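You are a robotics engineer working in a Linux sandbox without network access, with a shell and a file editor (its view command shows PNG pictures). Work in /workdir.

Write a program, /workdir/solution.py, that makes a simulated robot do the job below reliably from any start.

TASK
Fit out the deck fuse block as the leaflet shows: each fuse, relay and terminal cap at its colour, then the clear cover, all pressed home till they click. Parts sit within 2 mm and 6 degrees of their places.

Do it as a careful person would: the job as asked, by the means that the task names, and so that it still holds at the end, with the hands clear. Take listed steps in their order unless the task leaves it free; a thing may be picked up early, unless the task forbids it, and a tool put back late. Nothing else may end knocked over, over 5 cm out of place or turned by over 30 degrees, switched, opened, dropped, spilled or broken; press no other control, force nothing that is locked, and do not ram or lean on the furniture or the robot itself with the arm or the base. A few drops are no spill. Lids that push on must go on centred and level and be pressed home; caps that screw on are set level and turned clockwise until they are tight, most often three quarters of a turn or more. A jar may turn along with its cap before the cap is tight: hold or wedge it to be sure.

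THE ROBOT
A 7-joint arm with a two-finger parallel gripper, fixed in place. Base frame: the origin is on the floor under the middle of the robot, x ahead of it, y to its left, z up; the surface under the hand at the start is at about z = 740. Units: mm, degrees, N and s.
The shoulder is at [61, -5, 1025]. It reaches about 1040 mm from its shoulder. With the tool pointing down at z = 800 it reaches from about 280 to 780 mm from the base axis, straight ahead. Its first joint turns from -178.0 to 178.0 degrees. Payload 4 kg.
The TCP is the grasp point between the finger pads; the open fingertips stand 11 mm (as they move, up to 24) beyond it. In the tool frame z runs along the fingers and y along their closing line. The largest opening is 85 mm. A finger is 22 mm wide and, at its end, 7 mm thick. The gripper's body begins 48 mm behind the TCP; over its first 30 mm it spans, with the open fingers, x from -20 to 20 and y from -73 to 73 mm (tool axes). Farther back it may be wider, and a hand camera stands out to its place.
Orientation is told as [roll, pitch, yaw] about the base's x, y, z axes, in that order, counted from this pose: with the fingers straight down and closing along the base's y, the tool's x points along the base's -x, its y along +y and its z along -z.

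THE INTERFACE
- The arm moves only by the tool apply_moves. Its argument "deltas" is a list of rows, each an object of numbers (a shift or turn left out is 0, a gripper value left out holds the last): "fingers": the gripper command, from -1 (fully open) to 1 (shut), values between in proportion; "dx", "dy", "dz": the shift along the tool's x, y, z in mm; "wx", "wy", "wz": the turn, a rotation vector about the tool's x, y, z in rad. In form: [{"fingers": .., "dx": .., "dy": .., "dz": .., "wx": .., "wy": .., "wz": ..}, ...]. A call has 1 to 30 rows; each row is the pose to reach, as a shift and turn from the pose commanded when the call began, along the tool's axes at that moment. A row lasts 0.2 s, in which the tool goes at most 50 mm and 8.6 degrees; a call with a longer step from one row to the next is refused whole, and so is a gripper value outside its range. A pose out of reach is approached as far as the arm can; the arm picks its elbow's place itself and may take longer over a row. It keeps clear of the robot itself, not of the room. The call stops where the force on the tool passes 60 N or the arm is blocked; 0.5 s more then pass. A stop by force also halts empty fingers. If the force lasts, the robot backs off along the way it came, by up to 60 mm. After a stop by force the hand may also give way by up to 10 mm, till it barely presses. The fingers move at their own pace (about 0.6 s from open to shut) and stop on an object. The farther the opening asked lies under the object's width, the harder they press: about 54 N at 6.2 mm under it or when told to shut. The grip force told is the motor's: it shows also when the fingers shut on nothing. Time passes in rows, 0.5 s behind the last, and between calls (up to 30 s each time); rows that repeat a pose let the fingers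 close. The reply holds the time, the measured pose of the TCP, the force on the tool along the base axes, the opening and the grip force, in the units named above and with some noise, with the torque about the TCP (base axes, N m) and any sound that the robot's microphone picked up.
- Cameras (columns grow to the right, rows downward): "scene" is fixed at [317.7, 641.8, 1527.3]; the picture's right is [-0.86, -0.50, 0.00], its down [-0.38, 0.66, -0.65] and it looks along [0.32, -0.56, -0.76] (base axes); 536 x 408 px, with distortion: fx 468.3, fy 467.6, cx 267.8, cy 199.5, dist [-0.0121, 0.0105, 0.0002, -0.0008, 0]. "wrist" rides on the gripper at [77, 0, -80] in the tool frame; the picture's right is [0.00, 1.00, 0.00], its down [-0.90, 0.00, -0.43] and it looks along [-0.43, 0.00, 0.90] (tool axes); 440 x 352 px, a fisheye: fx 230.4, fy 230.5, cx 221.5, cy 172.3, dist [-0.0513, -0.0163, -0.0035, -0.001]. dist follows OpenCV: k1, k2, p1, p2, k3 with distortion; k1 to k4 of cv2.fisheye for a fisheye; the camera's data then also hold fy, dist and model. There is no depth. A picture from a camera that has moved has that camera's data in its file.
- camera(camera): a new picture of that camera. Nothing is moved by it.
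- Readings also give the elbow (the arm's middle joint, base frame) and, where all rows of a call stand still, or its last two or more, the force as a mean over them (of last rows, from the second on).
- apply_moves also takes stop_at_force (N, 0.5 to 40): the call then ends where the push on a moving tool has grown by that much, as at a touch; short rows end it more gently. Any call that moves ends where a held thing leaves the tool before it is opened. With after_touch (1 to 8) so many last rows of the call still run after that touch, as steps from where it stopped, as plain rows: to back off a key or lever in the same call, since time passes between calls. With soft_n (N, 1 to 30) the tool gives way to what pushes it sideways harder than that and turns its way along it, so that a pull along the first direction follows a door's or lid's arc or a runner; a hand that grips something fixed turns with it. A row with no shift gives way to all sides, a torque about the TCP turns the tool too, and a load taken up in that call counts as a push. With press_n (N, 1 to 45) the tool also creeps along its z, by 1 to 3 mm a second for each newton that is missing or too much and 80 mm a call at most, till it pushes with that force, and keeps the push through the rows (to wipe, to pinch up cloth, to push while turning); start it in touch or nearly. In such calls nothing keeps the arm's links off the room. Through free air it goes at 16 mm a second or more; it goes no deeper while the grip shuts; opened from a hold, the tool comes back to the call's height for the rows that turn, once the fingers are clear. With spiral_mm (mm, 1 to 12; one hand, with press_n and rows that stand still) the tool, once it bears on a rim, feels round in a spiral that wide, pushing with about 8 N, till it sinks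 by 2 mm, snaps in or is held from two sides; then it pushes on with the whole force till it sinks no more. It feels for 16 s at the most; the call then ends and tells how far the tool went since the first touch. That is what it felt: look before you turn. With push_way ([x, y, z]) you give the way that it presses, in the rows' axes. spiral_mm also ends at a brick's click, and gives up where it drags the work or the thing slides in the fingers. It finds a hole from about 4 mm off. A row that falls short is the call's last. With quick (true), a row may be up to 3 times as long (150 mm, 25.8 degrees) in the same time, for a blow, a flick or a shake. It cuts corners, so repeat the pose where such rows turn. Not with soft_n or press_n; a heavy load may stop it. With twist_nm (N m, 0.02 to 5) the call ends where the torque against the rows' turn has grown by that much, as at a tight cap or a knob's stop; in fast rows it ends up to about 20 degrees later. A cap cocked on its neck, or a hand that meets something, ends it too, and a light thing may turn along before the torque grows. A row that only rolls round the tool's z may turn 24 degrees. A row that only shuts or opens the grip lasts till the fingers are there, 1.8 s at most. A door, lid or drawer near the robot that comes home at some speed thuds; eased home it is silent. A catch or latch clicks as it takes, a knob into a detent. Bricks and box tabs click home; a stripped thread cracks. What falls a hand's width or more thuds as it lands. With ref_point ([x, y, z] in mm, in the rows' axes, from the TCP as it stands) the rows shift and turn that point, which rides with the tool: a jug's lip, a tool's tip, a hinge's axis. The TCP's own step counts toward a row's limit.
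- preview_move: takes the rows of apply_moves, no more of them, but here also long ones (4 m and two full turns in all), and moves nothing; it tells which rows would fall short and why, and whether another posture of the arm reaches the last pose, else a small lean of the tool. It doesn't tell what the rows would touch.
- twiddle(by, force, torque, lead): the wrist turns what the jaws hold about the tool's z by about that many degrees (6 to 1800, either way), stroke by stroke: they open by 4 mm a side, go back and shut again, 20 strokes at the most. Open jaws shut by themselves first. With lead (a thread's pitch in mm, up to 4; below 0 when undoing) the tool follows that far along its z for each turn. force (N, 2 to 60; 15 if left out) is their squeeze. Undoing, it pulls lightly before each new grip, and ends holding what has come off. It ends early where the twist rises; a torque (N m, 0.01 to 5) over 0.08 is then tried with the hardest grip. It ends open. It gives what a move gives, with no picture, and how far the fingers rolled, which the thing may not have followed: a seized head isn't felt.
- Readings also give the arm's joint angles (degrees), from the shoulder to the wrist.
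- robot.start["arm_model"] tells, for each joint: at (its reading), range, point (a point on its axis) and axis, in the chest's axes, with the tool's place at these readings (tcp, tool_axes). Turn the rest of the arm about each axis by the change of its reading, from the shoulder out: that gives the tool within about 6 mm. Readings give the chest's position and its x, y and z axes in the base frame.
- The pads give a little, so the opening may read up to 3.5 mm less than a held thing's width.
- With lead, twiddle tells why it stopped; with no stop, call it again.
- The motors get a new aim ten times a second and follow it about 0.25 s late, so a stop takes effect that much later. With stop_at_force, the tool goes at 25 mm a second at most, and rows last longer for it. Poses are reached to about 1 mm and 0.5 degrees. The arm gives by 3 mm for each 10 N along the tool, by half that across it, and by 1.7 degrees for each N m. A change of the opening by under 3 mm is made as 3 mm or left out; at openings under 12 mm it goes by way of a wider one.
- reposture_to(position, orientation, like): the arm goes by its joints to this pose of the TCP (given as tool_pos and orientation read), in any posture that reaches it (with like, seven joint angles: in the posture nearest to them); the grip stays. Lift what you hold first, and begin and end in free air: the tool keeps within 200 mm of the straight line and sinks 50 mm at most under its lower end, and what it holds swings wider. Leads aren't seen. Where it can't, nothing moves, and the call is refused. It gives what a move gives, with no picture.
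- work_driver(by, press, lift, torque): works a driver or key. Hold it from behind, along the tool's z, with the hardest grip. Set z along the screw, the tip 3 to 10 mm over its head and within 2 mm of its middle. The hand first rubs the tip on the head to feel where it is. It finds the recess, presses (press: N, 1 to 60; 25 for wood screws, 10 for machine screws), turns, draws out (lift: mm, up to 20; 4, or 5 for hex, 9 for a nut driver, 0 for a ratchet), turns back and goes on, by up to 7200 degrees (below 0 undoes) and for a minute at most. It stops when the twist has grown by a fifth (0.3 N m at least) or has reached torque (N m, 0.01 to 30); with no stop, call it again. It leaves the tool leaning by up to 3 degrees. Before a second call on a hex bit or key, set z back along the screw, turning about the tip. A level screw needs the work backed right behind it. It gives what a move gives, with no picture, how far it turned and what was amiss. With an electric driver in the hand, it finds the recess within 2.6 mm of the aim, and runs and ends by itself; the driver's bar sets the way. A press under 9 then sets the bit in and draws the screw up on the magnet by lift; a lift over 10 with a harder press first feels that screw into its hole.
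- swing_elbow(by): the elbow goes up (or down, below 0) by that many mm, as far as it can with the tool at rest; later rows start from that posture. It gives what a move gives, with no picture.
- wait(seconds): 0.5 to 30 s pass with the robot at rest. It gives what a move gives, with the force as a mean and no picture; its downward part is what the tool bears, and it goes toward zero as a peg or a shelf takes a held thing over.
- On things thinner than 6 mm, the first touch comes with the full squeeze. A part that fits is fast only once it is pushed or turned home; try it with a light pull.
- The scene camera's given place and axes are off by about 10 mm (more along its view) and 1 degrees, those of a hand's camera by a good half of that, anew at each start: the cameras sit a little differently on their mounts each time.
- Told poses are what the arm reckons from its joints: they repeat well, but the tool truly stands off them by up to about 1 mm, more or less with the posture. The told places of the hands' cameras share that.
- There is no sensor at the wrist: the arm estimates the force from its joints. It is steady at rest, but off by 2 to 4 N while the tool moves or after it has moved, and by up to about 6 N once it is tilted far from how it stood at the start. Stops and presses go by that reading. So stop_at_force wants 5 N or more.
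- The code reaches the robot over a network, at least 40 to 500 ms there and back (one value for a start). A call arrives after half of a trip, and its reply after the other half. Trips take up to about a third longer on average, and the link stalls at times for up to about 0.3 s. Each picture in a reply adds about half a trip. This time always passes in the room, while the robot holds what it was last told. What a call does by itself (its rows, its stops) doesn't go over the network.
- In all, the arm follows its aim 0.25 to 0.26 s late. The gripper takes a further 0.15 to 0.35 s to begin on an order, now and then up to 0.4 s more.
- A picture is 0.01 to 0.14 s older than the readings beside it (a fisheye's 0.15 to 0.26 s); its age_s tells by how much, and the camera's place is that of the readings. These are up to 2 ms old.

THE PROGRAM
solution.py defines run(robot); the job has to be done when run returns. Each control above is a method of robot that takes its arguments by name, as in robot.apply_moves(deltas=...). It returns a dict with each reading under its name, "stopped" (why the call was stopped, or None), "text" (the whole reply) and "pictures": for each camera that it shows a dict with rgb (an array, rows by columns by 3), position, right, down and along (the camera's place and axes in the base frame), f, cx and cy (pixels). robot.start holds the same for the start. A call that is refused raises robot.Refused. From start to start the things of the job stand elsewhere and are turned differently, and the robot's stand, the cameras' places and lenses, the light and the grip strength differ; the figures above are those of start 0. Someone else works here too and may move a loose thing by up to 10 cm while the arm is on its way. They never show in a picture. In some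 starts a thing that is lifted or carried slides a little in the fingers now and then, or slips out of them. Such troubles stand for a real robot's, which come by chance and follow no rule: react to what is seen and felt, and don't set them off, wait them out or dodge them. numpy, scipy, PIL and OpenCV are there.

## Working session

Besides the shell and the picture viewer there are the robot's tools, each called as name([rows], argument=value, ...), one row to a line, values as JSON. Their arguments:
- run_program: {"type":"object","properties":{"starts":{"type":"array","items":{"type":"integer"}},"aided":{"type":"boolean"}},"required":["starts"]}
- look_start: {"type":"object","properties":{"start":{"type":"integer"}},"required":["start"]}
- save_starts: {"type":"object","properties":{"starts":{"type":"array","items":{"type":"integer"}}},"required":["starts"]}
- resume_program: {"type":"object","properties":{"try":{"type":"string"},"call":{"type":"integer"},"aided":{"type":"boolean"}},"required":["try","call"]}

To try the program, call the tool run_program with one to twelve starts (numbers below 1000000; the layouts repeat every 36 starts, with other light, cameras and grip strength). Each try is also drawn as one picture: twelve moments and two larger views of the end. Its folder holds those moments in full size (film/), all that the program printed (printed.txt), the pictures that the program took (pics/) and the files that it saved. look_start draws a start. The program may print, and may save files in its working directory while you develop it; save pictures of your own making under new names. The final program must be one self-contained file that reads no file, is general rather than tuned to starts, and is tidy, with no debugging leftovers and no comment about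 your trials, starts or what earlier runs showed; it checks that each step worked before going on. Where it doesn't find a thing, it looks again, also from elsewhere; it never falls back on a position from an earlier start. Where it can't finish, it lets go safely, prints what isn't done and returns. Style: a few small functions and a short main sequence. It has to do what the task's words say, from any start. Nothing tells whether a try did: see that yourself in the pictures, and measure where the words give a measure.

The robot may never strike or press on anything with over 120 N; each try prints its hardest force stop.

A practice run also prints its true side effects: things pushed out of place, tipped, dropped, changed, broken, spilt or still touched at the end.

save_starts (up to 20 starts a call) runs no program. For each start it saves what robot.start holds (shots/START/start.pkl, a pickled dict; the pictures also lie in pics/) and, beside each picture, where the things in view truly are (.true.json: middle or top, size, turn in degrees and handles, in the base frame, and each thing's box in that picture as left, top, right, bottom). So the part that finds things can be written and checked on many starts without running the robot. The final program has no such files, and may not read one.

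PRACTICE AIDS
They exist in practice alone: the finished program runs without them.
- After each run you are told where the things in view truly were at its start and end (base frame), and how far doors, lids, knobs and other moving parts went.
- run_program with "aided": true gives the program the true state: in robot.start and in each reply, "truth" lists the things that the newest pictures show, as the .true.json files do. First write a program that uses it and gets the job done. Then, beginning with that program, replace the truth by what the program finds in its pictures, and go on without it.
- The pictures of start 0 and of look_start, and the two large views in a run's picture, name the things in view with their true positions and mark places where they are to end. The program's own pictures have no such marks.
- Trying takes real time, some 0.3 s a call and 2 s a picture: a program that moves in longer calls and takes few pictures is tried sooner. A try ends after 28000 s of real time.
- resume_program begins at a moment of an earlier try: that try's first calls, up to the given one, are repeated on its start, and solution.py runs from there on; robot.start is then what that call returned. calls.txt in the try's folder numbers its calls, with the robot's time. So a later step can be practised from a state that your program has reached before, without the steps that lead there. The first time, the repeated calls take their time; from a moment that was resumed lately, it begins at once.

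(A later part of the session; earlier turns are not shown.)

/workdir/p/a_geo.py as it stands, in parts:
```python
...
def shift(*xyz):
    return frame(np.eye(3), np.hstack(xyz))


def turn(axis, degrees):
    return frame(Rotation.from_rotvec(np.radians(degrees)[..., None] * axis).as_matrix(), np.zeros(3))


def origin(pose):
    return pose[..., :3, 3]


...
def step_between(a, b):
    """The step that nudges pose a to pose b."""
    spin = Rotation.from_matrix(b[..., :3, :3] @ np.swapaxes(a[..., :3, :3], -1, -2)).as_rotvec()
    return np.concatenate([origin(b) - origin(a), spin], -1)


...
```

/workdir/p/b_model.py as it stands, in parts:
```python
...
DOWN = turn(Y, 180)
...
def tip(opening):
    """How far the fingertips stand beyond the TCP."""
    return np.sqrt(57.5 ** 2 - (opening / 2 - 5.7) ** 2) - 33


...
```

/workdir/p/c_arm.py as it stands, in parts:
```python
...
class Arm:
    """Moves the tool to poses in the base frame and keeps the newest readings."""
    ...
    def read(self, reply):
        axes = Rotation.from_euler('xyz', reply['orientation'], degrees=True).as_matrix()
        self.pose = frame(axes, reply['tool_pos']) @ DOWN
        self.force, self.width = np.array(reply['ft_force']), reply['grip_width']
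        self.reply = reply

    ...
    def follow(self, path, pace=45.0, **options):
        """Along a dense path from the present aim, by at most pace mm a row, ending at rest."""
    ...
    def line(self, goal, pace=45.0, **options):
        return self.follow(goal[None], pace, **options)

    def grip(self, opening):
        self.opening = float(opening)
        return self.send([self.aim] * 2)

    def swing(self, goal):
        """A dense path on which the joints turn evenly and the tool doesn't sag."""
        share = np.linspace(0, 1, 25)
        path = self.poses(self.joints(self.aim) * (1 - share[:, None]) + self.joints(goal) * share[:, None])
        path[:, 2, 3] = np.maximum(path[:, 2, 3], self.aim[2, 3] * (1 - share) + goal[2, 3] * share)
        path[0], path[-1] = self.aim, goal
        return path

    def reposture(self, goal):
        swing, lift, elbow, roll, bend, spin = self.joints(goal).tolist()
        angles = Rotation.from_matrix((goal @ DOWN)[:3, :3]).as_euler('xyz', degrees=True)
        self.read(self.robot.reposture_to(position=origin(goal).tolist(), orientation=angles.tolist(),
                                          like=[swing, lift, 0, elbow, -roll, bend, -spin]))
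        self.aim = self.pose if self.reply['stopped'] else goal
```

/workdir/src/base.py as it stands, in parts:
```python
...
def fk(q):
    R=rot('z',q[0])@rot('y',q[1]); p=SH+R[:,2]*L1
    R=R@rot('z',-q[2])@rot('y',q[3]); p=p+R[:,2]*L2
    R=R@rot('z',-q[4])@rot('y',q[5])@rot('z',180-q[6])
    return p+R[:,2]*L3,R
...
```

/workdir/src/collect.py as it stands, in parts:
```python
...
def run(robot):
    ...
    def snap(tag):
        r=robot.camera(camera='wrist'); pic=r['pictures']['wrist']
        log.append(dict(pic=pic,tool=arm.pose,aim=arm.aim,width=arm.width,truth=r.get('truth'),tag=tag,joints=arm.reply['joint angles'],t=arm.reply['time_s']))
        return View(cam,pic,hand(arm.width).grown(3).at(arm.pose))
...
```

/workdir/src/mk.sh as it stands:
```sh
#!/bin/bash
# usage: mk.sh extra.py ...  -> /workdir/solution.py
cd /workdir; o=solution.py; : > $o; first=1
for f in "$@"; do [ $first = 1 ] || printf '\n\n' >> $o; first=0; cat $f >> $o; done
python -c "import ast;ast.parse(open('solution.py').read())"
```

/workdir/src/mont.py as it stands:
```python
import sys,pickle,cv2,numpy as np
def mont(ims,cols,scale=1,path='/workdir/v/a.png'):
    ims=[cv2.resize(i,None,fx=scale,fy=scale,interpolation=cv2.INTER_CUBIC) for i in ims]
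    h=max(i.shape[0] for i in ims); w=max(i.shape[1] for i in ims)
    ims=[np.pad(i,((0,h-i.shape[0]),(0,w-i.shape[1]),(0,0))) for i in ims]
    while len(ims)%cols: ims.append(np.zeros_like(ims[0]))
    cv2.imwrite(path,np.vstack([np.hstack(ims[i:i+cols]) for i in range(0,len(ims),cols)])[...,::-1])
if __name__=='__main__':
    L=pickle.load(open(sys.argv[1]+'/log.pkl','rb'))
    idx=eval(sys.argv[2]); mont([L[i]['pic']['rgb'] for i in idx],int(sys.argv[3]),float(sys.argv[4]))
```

run_program(starts=[0,9,11,12,16,20,23,29,31,33,34,35], aided=true)

```text
start 0: the program ran to its end; ended at 77 s after 50 calls; force stops 0; side effects: none; picture: runs/012_start0/film.png
truly, at the start (base frame, mm): blue maxi fuse middle [580.0, 243.0, 767.0], turned -117.0 degrees; blue maxi fuse middle [630.0, 236.0, 767.0], turned -90.0 degrees; yellow maxi fuse middle [594.0, 382.0, 753.0], turned 76.0 degrees; yellow maxi fuse middle [630.0, 380.0, 767.0], turned -90.0 degrees; orange maxi fuse middle [518.0, 339.0, 753.0], turned 3.0 degrees; orange maxi fuse middle [630.0, 308.0, 767.0], turned -90.0 degrees; green maxi fuse middle [595.0, 442.0, 753.0], turned -95.0 degrees; green maxi fuse middle [630.0, 344.0, 767.0], turned -90.0 degrees; red maxi fuse middle [560.0, 272.0, 767.0], turned -90.0 degrees; red maxi fuse middle [630.0, 272.0, 767.0], turned -90.0 degrees; black plug-in relay middle [722.0, 401.0, 763.0], turned -125.0 degrees; grey plug-in relay middle [720.0, 303.0, 769.0], turned -90.0 degrees; black plug-in relay middle [782.0, 246.0, 763.0], turned 44.0 degrees; red terminal cap middle [528.0, -67.0, 761.0], turned 151.0 degrees; black terminal cap middle [529.0, -211.0, 761.0], turned 31.0 degrees; clear fuse cover middle [715.0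, -232.0, 780.0], turned 96.0 degrees
truly, at the end (base frame, mm): blue maxi fuse middle [580.0, 243.0, 767.0], turned -117.0 degrees; blue maxi fuse middle [630.0, 236.0, 767.0], turned -90.0 degrees; yellow maxi fuse middle [594.0, 382.0, 753.0], turned 76.0 degrees; yellow maxi fuse middle [630.0, 380.0, 767.0], turned -90.0 degrees; orange maxi fuse middle [518.0, 339.0, 753.0], turned 3.0 degrees; orange maxi fuse middle [630.0, 308.0, 767.0], turned -90.0 degrees; green maxi fuse middle [595.0, 442.0, 753.0], turned -95.0 degrees; green maxi fuse middle [630.0, 344.0, 767.0], turned -90.0 degrees; red maxi fuse middle [560.0, 272.0, 767.0], turned -90.0 degrees; red maxi fuse middle [630.0, 272.0, 767.0], turned -90.0 degrees; black plug-in relay middle [722.0, 401.0, 763.0], turned -125.0 degrees; grey plug-in relay middle [720.0, 303.0, 769.0], turned -90.0 degrees; black plug-in relay middle [782.0, 246.0, 763.0], turned 44.0 degrees; red terminal cap middle [528.0, -67.0, 761.0], turned 151.0 degrees; black terminal cap middle [529.0, -211.0, 761.0], turned 31.0 degrees; clear fuse cover middle [715.0, -232.0, 780.0], turned 96.0 degrees

start 9: the program ran to its end; ended at 64 s after 50 calls; force stops 0; side effects: none; picture: runs/012_start9/film.png
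truly, at the start (base frame, mm): blue maxi fuse middle [467.0, 82.0, 753.0], turned -108.0 degrees; blue maxi fuse middle [580.0, 86.0, 767.0], turned -90.0 degrees; yellow maxi fuse middle [537.0, 261.0, 753.0], turned -144.0 degrees; yellow maxi fuse middle [580.0, 230.0, 767.0], turned -90.0 degrees; orange maxi fuse middle [510.0, 158.0, 767.0], turned -90.0 degrees; orange maxi fuse middle [580.0, 158.0, 767.0], turned -90.0 degrees; green maxi fuse middle [545.0, 185.0, 761.0], turned 124.0 degrees; green maxi fuse middle [588.0, 272.0, 753.0], turned 19.0 degrees; red maxi fuse middle [510.0, 122.0, 767.0], turned -90.0 degrees; red maxi fuse middle [580.0, 122.0, 767.0], turned -90.0 degrees; black plug-in relay middle [640.0, 299.0, 763.0], turned 4.0 degrees; grey plug-in relay middle [670.0, 153.0, 769.0], turned -90.0 degrees; black plug-in relay middle [648.0, 82.0, 770.0], turned 136.0 degrees; red terminal cap middle [541.0, -287.0, 761.0], turned -57.0 degrees; black terminal cap middle [553.0, -391.0, 761.0], turned -85.0 degrees; clear fuse cover middle [685.0, -395.0, 780.0], turned -72.0 degrees
truly, at the end (base frame, mm): blue maxi fuse middle [467.0, 82.0, 753.0], turned -108.0 degrees; blue maxi fuse middle [580.0, 86.0, 767.0], turned -90.0 degrees; yellow maxi fuse middle [537.0, 261.0, 753.0], turned -144.0 degrees; yellow maxi fuse middle [580.0, 230.0, 767.0], turned -90.0 degrees; orange maxi fuse middle [510.0, 158.0, 767.0], turned -90.0 degrees; orange maxi fuse middle [580.0, 158.0, 767.0], turned -90.0 degrees; green maxi fuse middle [545.0, 185.0, 761.0], turned 124.0 degrees; green maxi fuse middle [588.0, 272.0, 753.0], turned 19.0 degrees; red maxi fuse middle [510.0, 122.0, 767.0], turned -90.0 degrees; red maxi fuse middle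 [580.0, 122.0, 767.0], turned -90.0 degrees; black plug-in relay middle [640.0, 299.0, 763.0], turned 4.0 degrees; grey plug-in relay middle [670.0, 153.0, 769.0], turned -90.0 degrees; black plug-in relay middle [648.0, 82.0, 770.0], turned 136.0 degrees; red terminal cap middle [541.0, -287.0, 761.0], turned -57.0 degrees; black terminal cap middle [553.0, -391.0, 761.0], turned -85.0 degrees; clear fuse cover middle [685.0, -395.0, 780.0], turned -72.0 degrees

start 11: the program ran to its end; ended at 70 s after 50 calls; force stops 0; side effects: none; picture: runs/012_start11/film.png
truly, at the start (base frame, mm): blue maxi fuse middle [477.0, -76.0, 753.0], turned 110.0 degrees; blue maxi fuse middle [580.0, -64.0, 767.0], turned -90.0 degrees; yellow maxi fuse middle [500.0, 135.0, 753.0], turned 47.0 degrees; yellow maxi fuse middle [541.0, 168.0, 752.0], turned 90.0 degrees; orange maxi fuse middle [510.0, 8.0, 767.0], turned -90.0 degrees; orange maxi fuse middle [580.0, 8.0, 767.0], turned -90.0 degrees; green maxi fuse middle [510.0, 44.0, 767.0], turned -90.0 degrees; green maxi fuse middle [546.0, 123.0, 753.0], turned 68.0 degrees; red maxi fuse middle [476.0, -43.0, 756.0], turned 104.0 degrees; red maxi fuse middle [580.0, -28.0, 767.0], turned -90.0 degrees; black plug-in relay middle [696.0, 127.0, 763.0], turned 74.0 degrees; grey plug-in relay middle [670.0, 3.0, 769.0], turned -90.0 degrees; black plug-in relay middle [711.0, -55.0, 763.0], turned 146.0 degrees; red terminal cap middle [504.0, -400.0, 761.0], turned -107.0 degrees; black terminal cap middle [510.0, -525.0, 761.0], turned -90.0 degrees; clear fuse cover middle [635.0, -515.0, 780.0], turned -90.0 degrees
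truly, at the end (base frame, mm): blue maxi fuse middle [477.0, -76.0, 753.0], turned 109.0 degrees; blue maxi fuse middle [580.0, -64.0, 767.0], turned -90.0 degrees; yellow maxi fuse middle [500.0, 135.0, 753.0], turned 47.0 degrees; yellow maxi fuse middle [541.0, 168.0, 752.0], turned 90.0 degrees; orange maxi fuse middle [510.0, 8.0, 767.0], turned -90.0 degrees; orange maxi fuse middle [580.0, 8.0, 767.0], turned -90.0 degrees; green maxi fuse middle [510.0, 44.0, 767.0], turned -90.0 degrees; green maxi fuse middle [546.0, 123.0, 753.0], turned 68.0 degrees; red maxi fuse middle [476.0, -43.0, 756.0], turned 104.0 degrees; red maxi fuse middle [580.0, -28.0, 767.0], turned -90.0 degrees; black plug-in relay middle [625.0, 89.0, 763.0], turned 79.0 degrees; grey plug-in relay middle [670.0, 3.0, 769.0], turned -90.0 degrees; black plug-in relay middle [711.0, -55.0, 763.0], turned 151.0 degrees; red terminal cap middle [504.0, -400.0, 761.0], turned -107.0 degrees; black terminal cap middle [510.0, -525.0, 761.0], turned -90.0 degrees; clear fuse cover middle [635.0, -515.0, 780.0], turned -90.0 degrees

start 12: the program ran to its end; ended at 65 s after 50 calls; force stops 0; side effects: none; picture: runs/012_start12/film.png
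truly, at the start (base frame, mm): blue maxi fuse middle [476.0, -5.0, 753.0], turned 102.0 degrees; blue maxi fuse middle [580.0, 36.0, 767.0], turned -90.0 degrees; yellow maxi fuse middle [477.0, 217.0, 753.0], turned -19.0 degrees; yellow maxi fuse middle [552.0, 229.0, 753.0], turned -54.0 degrees; orange maxi fuse middle [510.0, 108.0, 767.0], turned -90.0 degrees; orange maxi fuse middle [580.0, 108.0, 767.0], turned -90.0 degrees; green maxi fuse middle [510.0, 144.0, 767.0], turned -90.0 degrees; green maxi fuse middle [580.0, 144.0, 767.0], turned -90.0 degrees; red maxi fuse middle [510.0, 72.0, 767.0], turned -90.0 degrees; red maxi fuse middle [548.0, 16.0, 753.0], turned 1.0 degrees; black plug-in relay middle [700.0, 204.0, 763.0], turned -61.0 degrees; grey plug-in relay middle [676.0, 136.0, 768.0], turned 90.0 degrees; black plug-in relay middle [670.0, 41.0, 769.0], turned -90.0 degrees; red terminal cap middle [483.0, -301.0, 761.0], turned -134.0 degrees; black terminal cap middle [479.0, -419.0, 761.0], turned -20.0 degrees; clear fuse cover middle [648.0, -394.0, 780.0], turned 43.0 degrees
truly, at the end (base frame, mm): blue maxi fuse middle [476.0, -5.0, 753.0], turned 102.0 degrees; blue maxi fuse middle [580.0, 36.0, 767.0], turned -90.0 degrees; yellow maxi fuse middle [477.0, 217.0, 753.0], turned -19.0 degrees; yellow maxi fuse middle [552.0, 229.0, 753.0], turned -54.0 degrees; orange maxi fuse middle [510.0, 108.0, 767.0], turned -90.0 degrees; orange maxi fuse middle [580.0, 108.0, 767.0], turned -90.0 degrees; green maxi fuse middle [510.0, 144.0, 767.0], turned -90.0 degrees; green maxi fuse middle [580.0, 144.0, 767.0], turned -90.0 degrees; red maxi fuse middle [510.0, 72.0, 767.0], turned -90.0 degrees; red maxi fuse middle [548.0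, 16.0, 753.0], turned 1.0 degrees; black plug-in relay middle [700.0, 204.0, 763.0], turned -61.0 degrees; grey plug-in relay middle [676.0, 136.0, 768.0], turned 90.0 degrees; black plug-in relay middle [670.0, 41.0, 769.0], turned -90.0 degrees; red terminal cap middle [483.0, -301.0, 761.0], turned -134.0 degrees; black terminal cap middle [479.0, -419.0, 761.0], turned -20.0 degrees; clear fuse cover middle [648.0, -394.0, 780.0], turned 43.0 degrees

start 16: the program ran to its end; ended at 75 s after 50 calls; force stops 0; side effects: none; picture: runs/012_start16/film.png
truly, at the start (base frame, mm): blue maxi fuse middle [510.0, 36.0, 767.0], turned -90.0 degrees; blue maxi fuse middle [589.0, 6.0, 753.0], turned -15.0 degrees; yellow maxi fuse middle [533.0, 203.0, 753.0], turned 148.0 degrees; yellow maxi fuse middle [605.0, 211.0, 753.0], turned 68.0 degrees; orange maxi fuse middle [522.0, 94.0, 763.0], turned -90.0 degrees; orange maxi fuse middle [580.0, 108.0, 767.0], turned -90.0 degrees; green maxi fuse middle [474.0, 190.0, 753.0], turned 162.0 degrees; green maxi fuse middle [618.0, 156.0, 753.0], turned 58.0 degrees; red maxi fuse middle [507.0, 4.0, 753.0], turned -116.0 degrees; red maxi fuse middle [580.0, 72.0, 767.0], turned -90.0 degrees; black plug-in relay middle [670.0, 165.0, 769.0], turned -90.0 degrees; grey plug-in relay middle [712.0, 108.0, 763.0], turned -23.0 degrees; black plug-in relay middle [718.0, 52.0, 763.0], turned -47.0 degrees; red terminal cap middle [476.0, -359.0, 761.0], turned -131.0 degrees; black terminal cap middle [513.0, -477.0, 761.0], turned 37.0 degrees; clear fuse cover middle [656.0, -422.0, 780.0], turned 107.0 degrees
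truly, at the end (base frame, mm): blue maxi fuse middle [510.0, 36.0, 767.0], turned -90.0 degrees; blue maxi fuse middle [589.0, 6.0, 753.0], turned -15.0 degrees; yellow maxi fuse middle [533.0, 203.0, 753.0], turned 148.0 degrees; yellow maxi fuse middle [605.0, 211.0, 753.0], turned 68.0 degrees; orange maxi fuse middle [522.0, 94.0, 763.0], turned -90.0 degrees; orange maxi fuse middle [580.0, 108.0, 767.0], turned -90.0 degrees; green maxi fuse middle [474.0, 190.0, 753.0], turned 162.0 degrees; green maxi fuse middle [618.0, 156.0, 753.0], turned 58.0 degrees; red maxi fuse middle [507.0, 4.0, 753.0], turned -116.0 degrees; red maxi fuse middle [580.0, 72.0, 767.0], turned -90.0 degrees; black plug-in relay middle [670.0, 165.0, 769.0], turned -90.0 degrees; grey plug-in relay middle [712.0, 108.0, 763.0], turned -23.0 degrees; black plug-in relay middle [718.0, 52.0, 763.0], turned -47.0 degrees; red terminal cap middle [476.0, -359.0, 761.0], turned -131.0 degrees; black terminal cap middle [513.0, -477.0, 761.0], turned 37.0 degrees; clear fuse cover middle [656.0, -422.0, 780.0], turned 107.0 degrees

start 20: the program ran to its end; ended at 67 s after 50 calls; force stops 0; side effects: none; picture: runs/012_start20/film.png
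truly, at the start (base frame, mm): blue maxi fuse middle [476.0, -79.0, 753.0], turned -18.0 degrees; blue maxi fuse middle [580.0, -64.0, 767.0], turned -90.0 degrees; yellow maxi fuse middle [510.0, 80.0, 767.0], turned -90.0 degrees; yellow maxi fuse middle [601.0, 148.0, 753.0], turned -2.0 degrees; orange maxi fuse middle [510.0, 8.0, 767.0], turned -90.0 degrees; orange maxi fuse middle [567.0, 24.0, 761.0], turned -90.0 degrees; green maxi fuse middle [510.0, 44.0, 767.0], turned -90.0 degrees; green maxi fuse middle [544.0, 120.0, 753.0], turned 35.0 degrees; red maxi fuse middle [510.0, -28.0, 767.0], turned -90.0 degrees; red maxi fuse middle [546.0, -50.0, 760.0], turned 125.0 degrees; black plug-in relay middle [632.0, 63.0, 763.0], turned -39.0 degrees; grey plug-in relay middle [670.0, 3.0, 769.0], turned -90.0 degrees; black plug-in relay middle [670.0, -59.0, 769.0], turned -90.0 degrees; red terminal cap middle [497.0, -423.0, 761.0], turned -119.0 degrees; black terminal cap middle [479.0, -510.0, 761.0], turned 25.0 degrees; clear fuse cover middle [628.0, -550.0, 780.0], turned -98.0 degrees
truly, at the end (base frame, mm): blue maxi fuse middle [476.0, -79.0, 753.0], turned -18.0 degrees; blue maxi fuse middle [580.0, -64.0, 767.0], turned -90.0 degrees; yellow maxi fuse middle [510.0, 80.0, 767.0], turned -90.0 degrees; yellow maxi fuse middle [601.0, 148.0, 753.0], turned -2.0 degrees; orange maxi fuse middle [510.0, 8.0, 767.0], turned -90.0 degrees; orange maxi fuse middle [567.0, 24.0, 761.0], turned -90.0 degrees; green maxi fuse middle [510.0, 44.0, 767.0], turned -90.0 degrees; green maxi fuse middle [544.0, 120.0, 753.0], turned 35.0 degrees; red maxi fuse middle [510.0, -28.0, 767.0], turned -90.0 degrees; red maxi fuse middle [546.0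, -50.0, 760.0], turned 125.0 degrees; black plug-in relay middle [632.0, 63.0, 763.0], turned -39.0 degrees; grey plug-in relay middle [670.0, 3.0, 769.0], turned -90.0 degrees; black plug-in relay middle [670.0, -59.0, 769.0], turned -90.0 degrees; red terminal cap middle [497.0, -423.0, 761.0], turned -119.0 degrees; black terminal cap middle [479.0, -510.0, 761.0], turned 25.0 degrees; clear fuse cover middle [628.0, -550.0, 780.0], turned -98.0 degrees

start 23: the program ran to its end; ended at 60 s after 50 calls; force stops 0; side effects: none; picture: runs/012_start23/film.png
truly, at the start (base frame, mm): blue maxi fuse middle [606.0, 100.0, 753.0], turned 96.0 degrees; blue maxi fuse middle [690.0, 155.0, 762.0], turned 90.0 degrees; yellow maxi fuse middle [622.0, 305.0, 753.0], turned 9.0 degrees; yellow maxi fuse middle [687.0, 350.0, 753.0], turned 30.0 degrees; orange maxi fuse middle [610.0, 208.0, 767.0], turned -90.0 degrees; orange maxi fuse middle [680.0, 208.0, 767.0], turned -90.0 degrees; green maxi fuse middle [646.0, 275.0, 753.0], turned -73.0 degrees; green maxi fuse middle [718.0, 277.0, 753.0], turned 63.0 degrees; red maxi fuse middle [610.0, 172.0, 767.0], turned -90.0 degrees; red maxi fuse middle [680.0, 174.0, 768.0], turned -90.0 degrees; black plug-in relay middle [809.0, 338.0, 763.0], turned -14.0 degrees; grey plug-in relay middle [808.0, 197.0, 763.0], turned 44.0 degrees; black plug-in relay middle [770.0, 141.0, 769.0], turned -90.0 degrees; red terminal cap middle [604.0, -214.0, 761.0], turned 3.0 degrees; black terminal cap middle [658.0, -325.0, 761.0], turned -112.0 degrees; clear fuse cover middle [777.0, -315.0, 780.0], turned -156.0 degrees
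truly, at the end (base frame, mm): blue maxi fuse middle [606.0, 100.0, 753.0], turned 96.0 degrees; blue maxi fuse middle [690.0, 155.0, 762.0], turned 90.0 degrees; yellow maxi fuse middle [622.0, 305.0, 753.0], turned 9.0 degrees; yellow maxi fuse middle [687.0, 350.0, 753.0], turned 30.0 degrees; orange maxi fuse middle [610.0, 208.0, 767.0], turned -90.0 degrees; orange maxi fuse middle [680.0, 208.0, 767.0], turned -90.0 degrees; green maxi fuse middle [646.0, 275.0, 753.0], turned -73.0 degrees; green maxi fuse middle [718.0, 277.0, 753.0], turned 63.0 degrees; red maxi fuse middle [610.0, 172.0, 767.0], turned -90.0 degrees; red maxi fuse middle [680.0, 174.0, 768.0], turned -90.0 degrees; black plug-in relay middle [809.0, 338.0, 763.0], turned -14.0 degrees; grey plug-in relay middle [808.0, 197.0, 763.0], turned 44.0 degrees; black plug-in relay middle [770.0, 141.0, 769.0], turned -90.0 degrees; red terminal cap middle [604.0, -214.0, 761.0], turned 3.0 degrees; black terminal cap middle [658.0, -325.0, 761.0], turned -112.0 degrees; clear fuse cover middle [777.0, -315.0, 780.0], turned -156.0 degrees

start 29: the program ran to its end; ended at 64 s after 50 calls; force stops 0; side effects: none; picture: runs/012_start29/film.png
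truly, at the start (base frame, mm): blue maxi fuse middle [560.0, -64.0, 767.0], turned -90.0 degrees; blue maxi fuse middle [596.0, -66.0, 757.0], turned -1.0 degrees; yellow maxi fuse middle [576.0, 130.0, 753.0], turned -178.0 degrees; yellow maxi fuse middle [624.0, 148.0, 753.0], turned 63.0 degrees; orange maxi fuse middle [560.0, 8.0, 767.0], turned -90.0 degrees; orange maxi fuse middle [630.0, 8.0, 767.0], turned -90.0 degrees; green maxi fuse middle [537.0, 142.0, 753.0], turned 1.0 degrees; green maxi fuse middle [655.0, 102.0, 753.0], turned -128.0 degrees; red maxi fuse middle [560.0, -28.0, 767.0], turned -90.0 degrees; red maxi fuse middle [630.0, -28.0, 767.0], turned -90.0 degrees; black plug-in relay middle [753.0, 105.0, 763.0], turned -51.0 degrees; grey plug-in relay middle [759.0, -4.0, 763.0], turned 51.0 degrees; black plug-in relay middle [758.0, -53.0, 763.0], turned -1.0 degrees; red terminal cap middle [554.0, -424.0, 761.0], turned 123.0 degrees; black terminal cap middle [531.0, -526.0, 761.0], turned -140.0 degrees; clear fuse cover middle [697.0, -529.0, 780.0], turned 18.0 degrees
truly, at the end (base frame, mm): blue maxi fuse middle [560.0, -64.0, 767.0], turned -90.0 degrees; blue maxi fuse middle [596.0, -66.0, 757.0], turned -1.0 degrees; yellow maxi fuse middle [576.0, 130.0, 753.0], turned -178.0 degrees; yellow maxi fuse middle [624.0, 148.0, 753.0], turned 63.0 degrees; orange maxi fuse middle [560.0, 8.0, 767.0], turned -90.0 degrees; orange maxi fuse middle [630.0, 8.0, 767.0], turned -90.0 degrees; green maxi fuse middle [537.0, 142.0, 753.0], turned 1.0 degrees; green maxi fuse middle [655.0, 102.0, 753.0], turned -128.0 degrees; red maxi fuse middle [560.0, -28.0, 767.0], turned -90.0 degrees; red maxi fuse middle [630.0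, -28.0, 767.0], turned -90.0 degrees; black plug-in relay middle [753.0, 105.0, 763.0], turned -51.0 degrees; grey plug-in relay middle [759.0, -4.0, 763.0], turned 51.0 degrees; black plug-in relay middle [758.0, -53.0, 763.0], turned -1.0 degrees; red terminal cap middle [554.0, -424.0, 761.0], turned 123.0 degrees; black terminal cap middle [531.0, -526.0, 761.0], turned -140.0 degrees; clear fuse cover middle [697.0, -529.0, 780.0], turned 18.0 degrees

start 31: the program ran to its end; ended at 70 s after 50 calls; force stops 0; side effects: none; picture: runs/012_start31/film.png
truly, at the start (base frame, mm): blue maxi fuse middle [546.0, 130.0, 753.0], turned 70.0 degrees; blue maxi fuse middle [580.0, 86.0, 767.0], turned -90.0 degrees; yellow maxi fuse middle [510.0, 230.0, 767.0], turned -90.0 degrees; yellow maxi fuse middle [572.0, 259.0, 753.0], turned -56.0 degrees; orange maxi fuse middle [510.0, 158.0, 767.0], turned -90.0 degrees; orange maxi fuse middle [580.0, 158.0, 767.0], turned -90.0 degrees; green maxi fuse middle [510.0, 194.0, 767.0], turned -90.0 degrees; green maxi fuse middle [580.0, 194.0, 767.0], turned -90.0 degrees; red maxi fuse middle [506.0, 18.0, 753.0], turned 22.0 degrees; red maxi fuse middle [580.0, 122.0, 767.0], turned -90.0 degrees; black plug-in relay middle [707.0, 222.0, 763.0], turned -69.0 degrees; grey plug-in relay middle [702.0, 149.0, 763.0], turned 49.0 degrees; black plug-in relay middle [775.0, 74.0, 758.0], turned -1.0 degrees; red terminal cap middle [491.0, -294.0, 761.0], turned 153.0 degrees; black terminal cap middle [496.0, -363.0, 761.0], turned -78.0 degrees; clear fuse cover middle [678.0, -378.0, 780.0], turned 124.0 degrees
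truly, at the end (base frame, mm): blue maxi fuse middle [546.0, 130.0, 753.0], turned 71.0 degrees; blue maxi fuse middle [580.0, 86.0, 767.0], turned -90.0 degrees; yellow maxi fuse middle [510.0, 230.0, 767.0], turned -90.0 degrees; yellow maxi fuse middle [572.0, 259.0, 753.0], turned -56.0 degrees; orange maxi fuse middle [510.0, 158.0, 767.0], turned -90.0 degrees; orange maxi fuse middle [580.0, 158.0, 767.0], turned -90.0 degrees; green maxi fuse middle [510.0, 194.0, 767.0], turned -90.0 degrees; green maxi fuse middle [580.0, 194.0, 767.0], turned -90.0 degrees; red maxi fuse middle [506.0, 18.0, 753.0], turned 22.0 degrees; red maxi fuse middle [580.0, 122.0, 767.0], turned -90.0 degrees; black plug-in relay middle [707.0, 222.0, 763.0], turned -70.0 degrees; grey plug-in relay middle [731.0, 94.0, 763.0], turned 64.0 degrees; black plug-in relay middle [775.0, 74.0, 758.0], turned -1.0 degrees; red terminal cap middle [491.0, -294.0, 761.0], turned 153.0 degrees; black terminal cap middle [496.0, -363.0, 761.0], turned -78.0 degrees; clear fuse cover middle [678.0, -378.0, 780.0], turned 124.0 degrees

start 33: the program ran to its end; ended at 76 s after 50 calls; force stops 0; side effects: none; picture: runs/012_start33/film.png
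truly, at the start (base frame, mm): blue maxi fuse middle [476.0, -25.0, 753.0], turned 75.0 degrees; blue maxi fuse middle [580.0, -14.0, 767.0], turned -90.0 degrees; yellow maxi fuse middle [474.0, 208.0, 753.0], turned 82.0 degrees; yellow maxi fuse middle [620.0, 145.0, 753.0], turned 20.0 degrees; orange maxi fuse middle [510.0, 58.0, 767.0], turned -90.0 degrees; orange maxi fuse middle [547.0, 108.0, 753.0], turned -83.0 degrees; green maxi fuse middle [472.0, 100.0, 753.0], turned -47.0 degrees; green maxi fuse middle [558.0, 162.0, 753.0], turned 1.0 degrees; red maxi fuse middle [523.0, 2.0, 761.0], turned 90.0 degrees; red maxi fuse middle [580.0, 22.0, 767.0], turned -90.0 degrees; black plug-in relay middle [684.0, 173.0, 763.0], turned -69.0 degrees; grey plug-in relay middle [710.0, 59.0, 763.0], turned 106.0 degrees; black plug-in relay middle [670.0, -9.0, 769.0], turned -90.0 degrees; red terminal cap middle [523.0, -384.0, 761.0], turned 156.0 degrees; black terminal cap middle [490.0, -453.0, 761.0], turned 71.0 degrees; clear fuse cover middle [685.0, -455.0, 780.0], turned -105.0 degrees
truly, at the end (base frame, mm): blue maxi fuse middle [476.0, -25.0, 753.0], turned 75.0 degrees; blue maxi fuse middle [580.0, -14.0, 767.0], turned -90.0 degrees; yellow maxi fuse middle [474.0, 208.0, 753.0], turned 82.0 degrees; yellow maxi fuse middle [620.0, 145.0, 753.0], turned 20.0 degrees; orange maxi fuse middle [510.0, 58.0, 767.0], turned -90.0 degrees; orange maxi fuse middle [547.0, 108.0, 753.0], turned -83.0 degrees; green maxi fuse middle [472.0, 100.0, 753.0], turned -47.0 degrees; green maxi fuse middle [558.0, 162.0, 753.0], turned 1.0 degrees; red maxi fuse middle [523.0, 2.0, 761.0], turned 90.0 degrees; red maxi fuse middle [580.0, 22.0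, 767.0], turned -90.0 degrees; black plug-in relay middle [684.0, 173.0, 763.0], turned -69.0 degrees; grey plug-in relay middle [710.0, 59.0, 763.0], turned 106.0 degrees; black plug-in relay middle [670.0, -9.0, 769.0], turned -90.0 degrees; red terminal cap middle [523.0, -384.0, 761.0], turned 156.0 degrees; black terminal cap middle [490.0, -453.0, 761.0], turned 71.0 degrees; clear fuse cover middle [685.0, -455.0, 780.0], turned -105.0 degrees

start 34: the program ran to its end; ended at 73 s after 50 calls; force stops 0; side effects: none; picture: runs/012_start34/film.png
truly, at the start (base frame, mm): blue maxi fuse middle [510.0, 86.0, 767.0], turned -90.0 degrees; blue maxi fuse middle [580.0, 86.0, 767.0], turned -90.0 degrees; yellow maxi fuse middle [487.0, 253.0, 753.0], turned 29.0 degrees; yellow maxi fuse middle [605.0, 306.0, 753.0], turned 107.0 degrees; orange maxi fuse middle [545.0, 204.0, 759.0], turned -15.0 degrees; orange maxi fuse middle [580.0, 160.0, 768.0], turned -90.0 degrees; green maxi fuse middle [473.0, 199.0, 753.0], turned -1.0 degrees; green maxi fuse middle [580.0, 261.0, 753.0], turned 107.0 degrees; red maxi fuse middle [475.0, 113.0, 753.0], turned -72.0 degrees; red maxi fuse middle [604.0, 138.0, 762.0], turned 74.0 degrees; black plug-in relay middle [667.0, 264.0, 763.0], turned 98.0 degrees; grey plug-in relay middle [670.0, 153.0, 769.0], turned -90.0 degrees; black plug-in relay middle [741.0, 76.0, 763.0], turned -65.0 degrees; red terminal cap middle [545.0, -303.0, 761.0], turned 29.0 degrees; black terminal cap middle [555.0, -388.0, 761.0], turned 144.0 degrees; clear fuse cover middle [635.0, -365.0, 780.0], turned -90.0 degrees
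truly, at the end (base frame, mm): blue maxi fuse middle [510.0, 86.0, 767.0], turned -90.0 degrees; blue maxi fuse middle [580.0, 86.0, 767.0], turned -90.0 degrees; yellow maxi fuse middle [487.0, 253.0, 753.0], turned 29.0 degrees; yellow maxi fuse middle [605.0, 306.0, 753.0], turned 107.0 degrees; orange maxi fuse middle [545.0, 204.0, 759.0], turned -15.0 degrees; orange maxi fuse middle [580.0, 160.0, 768.0], turned -90.0 degrees; green maxi fuse middle [473.0, 199.0, 753.0], turned -1.0 degrees; green maxi fuse middle [580.0, 261.0, 753.0], turned 107.0 degrees; red maxi fuse middle [475.0, 113.0, 753.0], turned -72.0 degrees; red maxi fuse middle [604.0, 138.0, 762.0], turned 74.0 degrees; black plug-in relay middle [667.0, 264.0, 763.0], turned 98.0 degrees; grey plug-in relay middle [670.0, 153.0, 769.0], turned -90.0 degrees; black plug-in relay middle [741.0, 76.0, 763.0], turned -65.0 degrees; red terminal cap middle [545.0, -303.0, 761.0], turned 29.0 degrees; black terminal cap middle [555.0, -388.0, 761.0], turned 144.0 degrees; clear fuse cover middle [635.0, -365.0, 780.0], turned -90.0 degrees

start 35: the program ran to its end; ended at 67 s after 50 calls; force stops 0; side effects: none; picture: runs/012_start35/film.png
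truly, at the start (base frame, mm): blue maxi fuse middle [470.0, 80.0, 753.0], turned -71.0 degrees; blue maxi fuse middle [580.0, 86.0, 767.0], turned -90.0 degrees; yellow maxi fuse middle [513.0, 214.0, 767.0], turned -131.0 degrees; yellow maxi fuse middle [580.0, 232.0, 768.0], turned -90.0 degrees; orange maxi fuse middle [510.0, 158.0, 767.0], turned -90.0 degrees; orange maxi fuse middle [621.0, 202.0, 753.0], turned 14.0 degrees; green maxi fuse middle [550.0, 286.0, 753.0], turned 56.0 degrees; green maxi fuse middle [568.0, 213.0, 762.0], turned -91.0 degrees; red maxi fuse middle [510.0, 122.0, 767.0], turned -90.0 degrees; red maxi fuse middle [580.0, 122.0, 767.0], turned -90.0 degrees; black plug-in relay middle [709.0, 218.0, 763.0], turned 1.0 degrees; grey plug-in relay middle [670.0, 153.0, 769.0], turned -90.0 degrees; black plug-in relay middle [630.0, 102.0, 763.0], turned 65.0 degrees; red terminal cap middle [519.0, -281.0, 761.0], turned 115.0 degrees; black terminal cap middle [543.0, -396.0, 761.0], turned 127.0 degrees; clear fuse cover middle [635.0, -365.0, 780.0], turned -90.0 degrees
truly, at the end (base frame, mm): blue maxi fuse middle [470.0, 80.0, 753.0], turned -71.0 degrees; blue maxi fuse middle [580.0, 86.0, 767.0], turned -90.0 degrees; yellow maxi fuse middle [513.0, 214.0, 767.0], turned -131.0 degrees; yellow maxi fuse middle [580.0, 232.0, 768.0], turned -90.0 degrees; orange maxi fuse middle [510.0, 158.0, 767.0], turned -90.0 degrees; orange maxi fuse middle [621.0, 202.0, 753.0], turned 14.0 degrees; green maxi fuse middle [550.0, 286.0, 753.0], turned 56.0 degrees; green maxi fuse middle [568.0, 213.0, 762.0], turned -91.0 degrees; red maxi fuse middle [510.0, 122.0, 767.0], turned -90.0 degrees; red maxi fuse middle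 [580.0, 122.0, 767.0], turned -90.0 degrees; black plug-in relay middle [709.0, 218.0, 763.0], turned 1.0 degrees; grey plug-in relay middle [670.0, 153.0, 769.0], turned -90.0 degrees; black plug-in relay middle [630.0, 102.0, 763.0], turned 65.0 degrees; red terminal cap middle [519.0, -281.0, 761.0], turned 115.0 degrees; black terminal cap middle [543.0, -396.0, 761.0], turned 127.0 degrees; clear fuse cover middle [635.0, -365.0, 780.0], turned -90.0 degrees
```

```bash
cd /workdir; cat > src/comp.py <<'E'
import pickle
def run(robot):
    arm=Arm(robot); log=[]
    arm.reposture(shift(560,0,950)@turn(Z,180)@DOWN); arm.grip(0)
    for k,(x,y,yaw,out) in enumerate([(540,50,180,0),(540,50,90,0),(620,-130,270,0),(790,120,180,15),(700,210,180,0)]):
        P=shift(x,y,749+1.5*out/10)@turn(Y,-out)@turn(Z,yaw)@DOWN@shift(0,0,-tip(0))
        arm.follow(arm.swing(shift(0,0,80)@P)); arm.line(shift(0,0,4)@P,25)
        def rec(): log.append(dict(k=k,aim=arm.aim,pose=arm.pose,f=arm.force,m=arm.reply['ft_torque'],q=arm.reply['joint angles'],stop=arm.reply['stopped'],sh=arm.shoulder))
        rec()
        for d in [(0,0,-3),(0,0,-8),(0,0,-15),(0,0,-22),(4,0,-22),(8,0,-22),(-4,0,-22),(-8,0,-22),(0,4,-22),(0,-4,-22),(0,0,-22),(0,0,-8),(0,0,4)]:
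            arm.line(shift(*d)@P,4); rec()
        arm.line(shift(0,0,90)@P)
    pickle.dump(log,open('log.pkl','wb'))
E
src/mk.sh p/a_geo.py p/b_model.py p/c_arm.py p/d_view.py src/comp.py
```

```text
(no output)
```

run_program(starts=[0], aided=true)

```text
start 0: the program ran to its end; ended at 146 s after 82 calls; force stops 0; side effects: none; picture: runs/013_start0/film.png
truly, at the start (base frame, mm): blue maxi fuse middle [580.0, 243.0, 767.0], turned -117.0 degrees; blue maxi fuse middle [630.0, 236.0, 767.0], turned -90.0 degrees; yellow maxi fuse middle [594.0, 382.0, 753.0], turned 76.0 degrees; yellow maxi fuse middle [630.0, 380.0, 767.0], turned -90.0 degrees; orange maxi fuse middle [518.0, 339.0, 753.0], turned 3.0 degrees; orange maxi fuse middle [630.0, 308.0, 767.0], turned -90.0 degrees; green maxi fuse middle [595.0, 442.0, 753.0], turned -95.0 degrees; green maxi fuse middle [630.0, 344.0, 767.0], turned -90.0 degrees; red maxi fuse middle [560.0, 272.0, 767.0], turned -90.0 degrees; red maxi fuse middle [630.0, 272.0, 767.0], turned -90.0 degrees; black plug-in relay middle [722.0, 401.0, 763.0], turned -125.0 degrees; grey plug-in relay middle [720.0, 303.0, 769.0], turned -90.0 degrees; black plug-in relay middle [782.0, 246.0, 763.0], turned 44.0 degrees; red terminal cap middle [528.0, -67.0, 761.0], turned 151.0 degrees; black terminal cap middle [529.0, -211.0, 761.0], turned 31.0 degrees; clear fuse cover middle [715.0, -232.0, 780.0], turned 96.0 degrees
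truly, at the end (base frame, mm): blue maxi fuse middle [581.0, 243.0, 767.0], turned -116.0 degrees; blue maxi fuse middle [632.0, 236.0, 767.0], turned -90.0 degrees; yellow maxi fuse middle [596.0, 382.0, 753.0], turned 76.0 degrees; yellow maxi fuse middle [632.0, 380.0, 767.0], turned -90.0 degrees; orange maxi fuse middle [520.0, 339.0, 753.0], turned 3.0 degrees; orange maxi fuse middle [632.0, 308.0, 767.0], turned -90.0 degrees; green maxi fuse middle [596.0, 443.0, 753.0], turned -95.0 degrees; green maxi fuse middle [632.0, 344.0, 767.0], turned -90.0 degrees; red maxi fuse middle [562.0, 272.0, 767.0], turned -90.0 degrees; red maxi fuse middle [632.0, 272.0, 767.0], turned -90.0 degrees; black plug-in relay middle [724.0, 401.0, 763.0], turned -129.0 degrees; grey plug-in relay middle [722.0, 303.0, 769.0], turned -90.0 degrees; black plug-in relay middle [784.0, 247.0, 763.0], turned 45.0 degrees; red terminal cap middle [530.0, -67.0, 761.0], turned 151.0 degrees; black terminal cap middle [531.0, -211.0, 761.0], turned 31.0 degrees; clear fuse cover middle [717.0, -232.0, 780.0], turned 96.0 degrees
```

```bash
cd /workdir/src; cat > P.py <<'E'
import glob,os,sys,pickle,time,json
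sys.path.insert(0,'/workdir/src')
from mont import mont
for _f in sorted(glob.glob('/workdir/p/[a-y]_*.py')): exec(compile(open(_f).read(),_f,'exec'))
np.set_printoptions(precision=2,suppress=True,linewidth=170)
def load(r): return pickle.load(open(f'/workdir/runs/{r}/log.pkl','rb'))
E
python -c "
from P import *
L=load('013_start0')
for l in L:
    if l['k'] in (0,3): 
        s=step_between(l['aim'],l['pose']); print(l['k'],origin(l['pose']),s[:3],np.degrees(s[3:]),l['f'],l['m'],l['stop'])
"
```

```text
0 [540.1  49.9 776.7] [ 0.1  -0.1  -0.52] [ 0.   0.1 -0.1] [0.  0.4 1.4] [-0.29, 0.04, 0.02] None
0 [540.2  49.6 772.7] [ 0.2  -0.4   2.48] [ 0.   0.  -0.2] [-0.7 -0.5  6.4] [-0.25, 0.24, 0.01] None
0 [540.2  49.6 772.7] [ 0.2  -0.4   7.48] [ 0.   0.  -0.2] [-3.6 -0.6 15.2] [-0.26, 0.32, 0.0] None
0 [540.3  49.6 772.6] [ 0.3  -0.4  14.38] [-0.  -0.1 -0.2] [-7.7 -1.2 28.8] [-0.27, 0.45, -0.01] None
0 [540.3  49.7 772.6] [ 0.3  -0.3  21.38] [-0.  -0.1 -0.1] [-11.8  -1.8  42.2] [-0.28, 0.58, 0.0] None
0 [540.4  49.7 772.6] [-3.6  -0.3  21.38] [ 0.   0.  -0.1] [-17.   -2.7  44.1] [-0.3, 0.46, 0.0] None
0 [540.5  49.7 772.6] [-7.5  -0.3  21.38] [ 0.   0.2 -0.1] [-25.5  -2.2  47. ] [-0.28, 0.3, -0.02] None
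0 [540.4  49.7 772.6] [ 4.4  -0.3  21.38] [-0.  -0.2 -0.1] [-5.9 -1.8 40.1] [-0.3, 0.71, 0.02] None
0 [540.2  49.7 772.7] [ 8.2  -0.3  21.48] [ 0.1 -0.8 -0.1] [ 0.1 -1.6 39.7] [-0.22, 0.64, 0.03] None
0 [540.5  49.8 772.6] [ 0.5  -4.2  21.38] [-0.3 -0.1 -0.2] [-11.3  -6.7  42.6] [-0.38, 0.56, 0.09] None
0 [540.5  49.6 772.6] [ 0.5   3.6  21.38] [ 0.3 -0.1 -0.2] [-11.   4.  42.] [-0.24, 0.59, -0.13] None
0 [540.5  49.7 772.6] [ 0.5  -0.3  21.38] [-0.  -0.1 -0.2] [-11.5  -0.8  42.4] [-0.3, 0.57, -0.05] None
0 [540.6  49.7 772.6] [ 0.6  -0.3   7.38] [-0.  -0.1 -0.2] [-3.1 -1.  17.2] [-0.28, 0.34, -0.02] None
0 [540.   50.6 777.3] [0.   0.6  0.08] [ 0.   0.  -0.1] [1.2 1.  0.2] [-0.24, 0.22, -0.11] None
3 [783.4 120.  778.7] [-0.33  0.    0.06] [ 0.  -0.1  0.2] [0.8 1.3 3.3] [-0.39, 0.32, -0.04] None
3 [783.9 120.  774.8] [0.17 0.   3.16] [ 0.  -0.1  0.2] [-0.9  0.5  6. ] [-0.35, 0.43, 0.04] None
3 [783.9 120.  774.7] [0.17 0.   8.06] [ 0.  -0.1  0.2] [-4.5 -0.2 12.6] [-0.37, 0.55, 0.03] None
3 [783.9 120.  774.7] [ 0.17  0.   15.06] [ 0.  -0.1  0.2] [-9.1 -1.1 21.2] [-0.39, 0.7, 0.04] None
3 [783.9 120.  774.7] [ 0.17  0.   22.06] [ 0.  -0.2  0.2] [-13.7  -1.9  29.7] [-0.41, 0.86, 0.04] None
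3 [784.2 120.  774.7] [-3.53  0.   22.06] [-0.   0.4  0.2] [-19.9  -2.   30.9] [-0.36, 1.02, -0.03] None
3 [784.2 120.1 774.5] [-7.53  0.1  21.86] [-0.   1.   0.2] [-25.7  -2.2  32.7] [-0.34, 1.29, -0.07] None
3 [783.7 120.  774.8] [ 3.97  0.   22.16] [ 0.1  -0.9   0.23] [-5.6 -0.7 24.2] [-0.31, 0.35, 0.03] None
3 [783.4 120.  774.8] [ 7.67  0.   22.16] [ 0.1  -1.5   0.23] [ 1.  -0.2 22.4] [-0.28, 0.13, -0.05] None
3 [784.1 120.1 774.7] [ 0.37 -3.9  22.06] [-0.29 -0.1   0.22] [-15.7  -4.2  29.5] [-0.58, 0.67, -0.04] None
3 [784.1 119.9 774.7] [ 0.37  3.9  22.06] [ 0.29 -0.2   0.18] [-13.3   2.2  28.4] [-0.48, 0.6, -0.18] None
3 [784.1 120.  774.7] [ 0.37  0.   22.06] [ 0.1  -0.3   0.23] [-12.6  -0.4  28.2] [-0.51, 0.57, -0.11] None
3 [784.1 120.  774.8] [0.37 0.   8.16] [ 0.  -0.2  0.2] [-3.5  1.  10.9] [-0.44, 0.23, -0.07] None
3 [784.  120.6 778.7] [0.27 0.6  0.06] [ 0.  -0.1  0.2] [0.  0.7 0.4] [-0.16, 0.13, 0.03] None
```

```bash
cd /workdir/src; cat > t8.py <<'E'
from P import *
import base
L=load('013_start0')
def jac(q):
    p,R=base.fk(q); J=[]
    for i in range(7):
        d=np.array(q,float); d[i]+=0.01; p2,R2=base.fk(d)
        J.append(np.r_[p2-p,Rotation.from_matrix(R2@R.T).as_rotvec()]/np.radians(0.01))
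    return np.array(J).T
A=[];b=[];tag=[]
for l in L:
    z=[m for m in L if m['k']==l['k']][0]
    if l['f'][2]<12: continue
    W=np.r_[l['f']-z['f'],(np.array(l['m'])-z['m'])*1000]; J=jac(l['q']); tau=J.T@W
    s=step_between(l['aim'],l['pose']); sc=np.array([1,1,1,200,200,200])
    A.append(J*tau*sc[:,None]); b.append(s*sc); tag.append(l['k'])
A=np.vstack(A);b=np.hstack(b)
x=np.linalg.lstsq(A,b,rcond=None)[0]; print(1/x/1000); r=(b-A@x).reshape(-1,6); print(r.std(0))
G=np.array([[1,1,1,1,0,0,0],[0,0,0,0,1,1,1]]).T
x=np.linalg.lstsq(A@G,b,rcond=None)[0]; print(1/x/1000); r=(b-A@G@x).reshape(-1,6); print(r.std(0))
for k in range(5):
    l=[m for m in L if m['k']==k][4]; J=jac(l['q']); C=J@np.diag(G@x)@J.T
    print(l['q'],C[:3,2]*10,np.degrees(C[3:,2])*10, r[np.array(tag)==k].mean(0), l['f'])
    ms=[m for m in L if m['k']==k and m['f'][2]>12]
    D=np.array([step_between(m['aim'],m['pose'])[:3] for m in ms]); F=np.array([m['f'] for m in ms])
    Cc=np.linalg.lstsq(np.c_[F,np.ones(len(F))],D,rcond=None)[0]; print('   emp',Cc[2]*10)
E
python t8.py
```

```text
[-1264.79   433.73   393.65  -972.98   138.72   144.73   -97.04]
[1.29 0.8  2.54 1.26 1.23 0.62]
[522.16 177.49]
[2.88 1.48 3.31 1.12 2.12 0.64]
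[5.1, 43.6, -1.0, 98.5, 1.1, 37.9, -6.8] [4.38 0.45 5.19] [ 0.07 -0.74  0.  ] [-1.11  0.57  4.98  0.14  1.23 -0.3 ] [-11.8  -1.8  42.2]
   emp [2.2  0.22 5.83]
[18.4, 44.4, 19.6, 99.3, -21.5, 39.8, -77.4] [4.24 0.3  5.  ] [ 0.12 -0.71 -0.01] [-0.62 -1.06  5.85 -1.58  0.2  -0.48] [-12.6  -1.1  43.4]
   emp [ 2.28 -0.26  5.95]
[-24.1, 54.6, -21.0, 76.6, 21.6, 52.7, 88.1] [ 4.92 -1.01  7.36] [-0.23 -0.84 -0.02] [-1.66  0.74  2.1   1.16  1.37  0.6 ] [-12.8   2.7  35.5]
   emp [ 2.57 -0.55  7.23]
[10.9, 63.0, 1.1, 54.1, 2.3, 48.1, -11.6] [ 7.81  1.2  13.14] [ 0.22 -1.44  0.03] [-3.85  0.28  1.16 -0.12  2.38  0.89] [-13.7  -1.9  29.7]
   emp [ 4.04  0.21 11.57]
[18.1, 65.5, 0.2, 46.4, -0.1, 68.1, -18.0] [ 5.37  1.74 10.34] [ 0.33 -1.01  0.  ] [-1.16 -0.98 -1.28 -0.88  1.51 -0.2 ] [-13.7  -4.3  31. ]
   emp [2.29 0.9  8.94]
```

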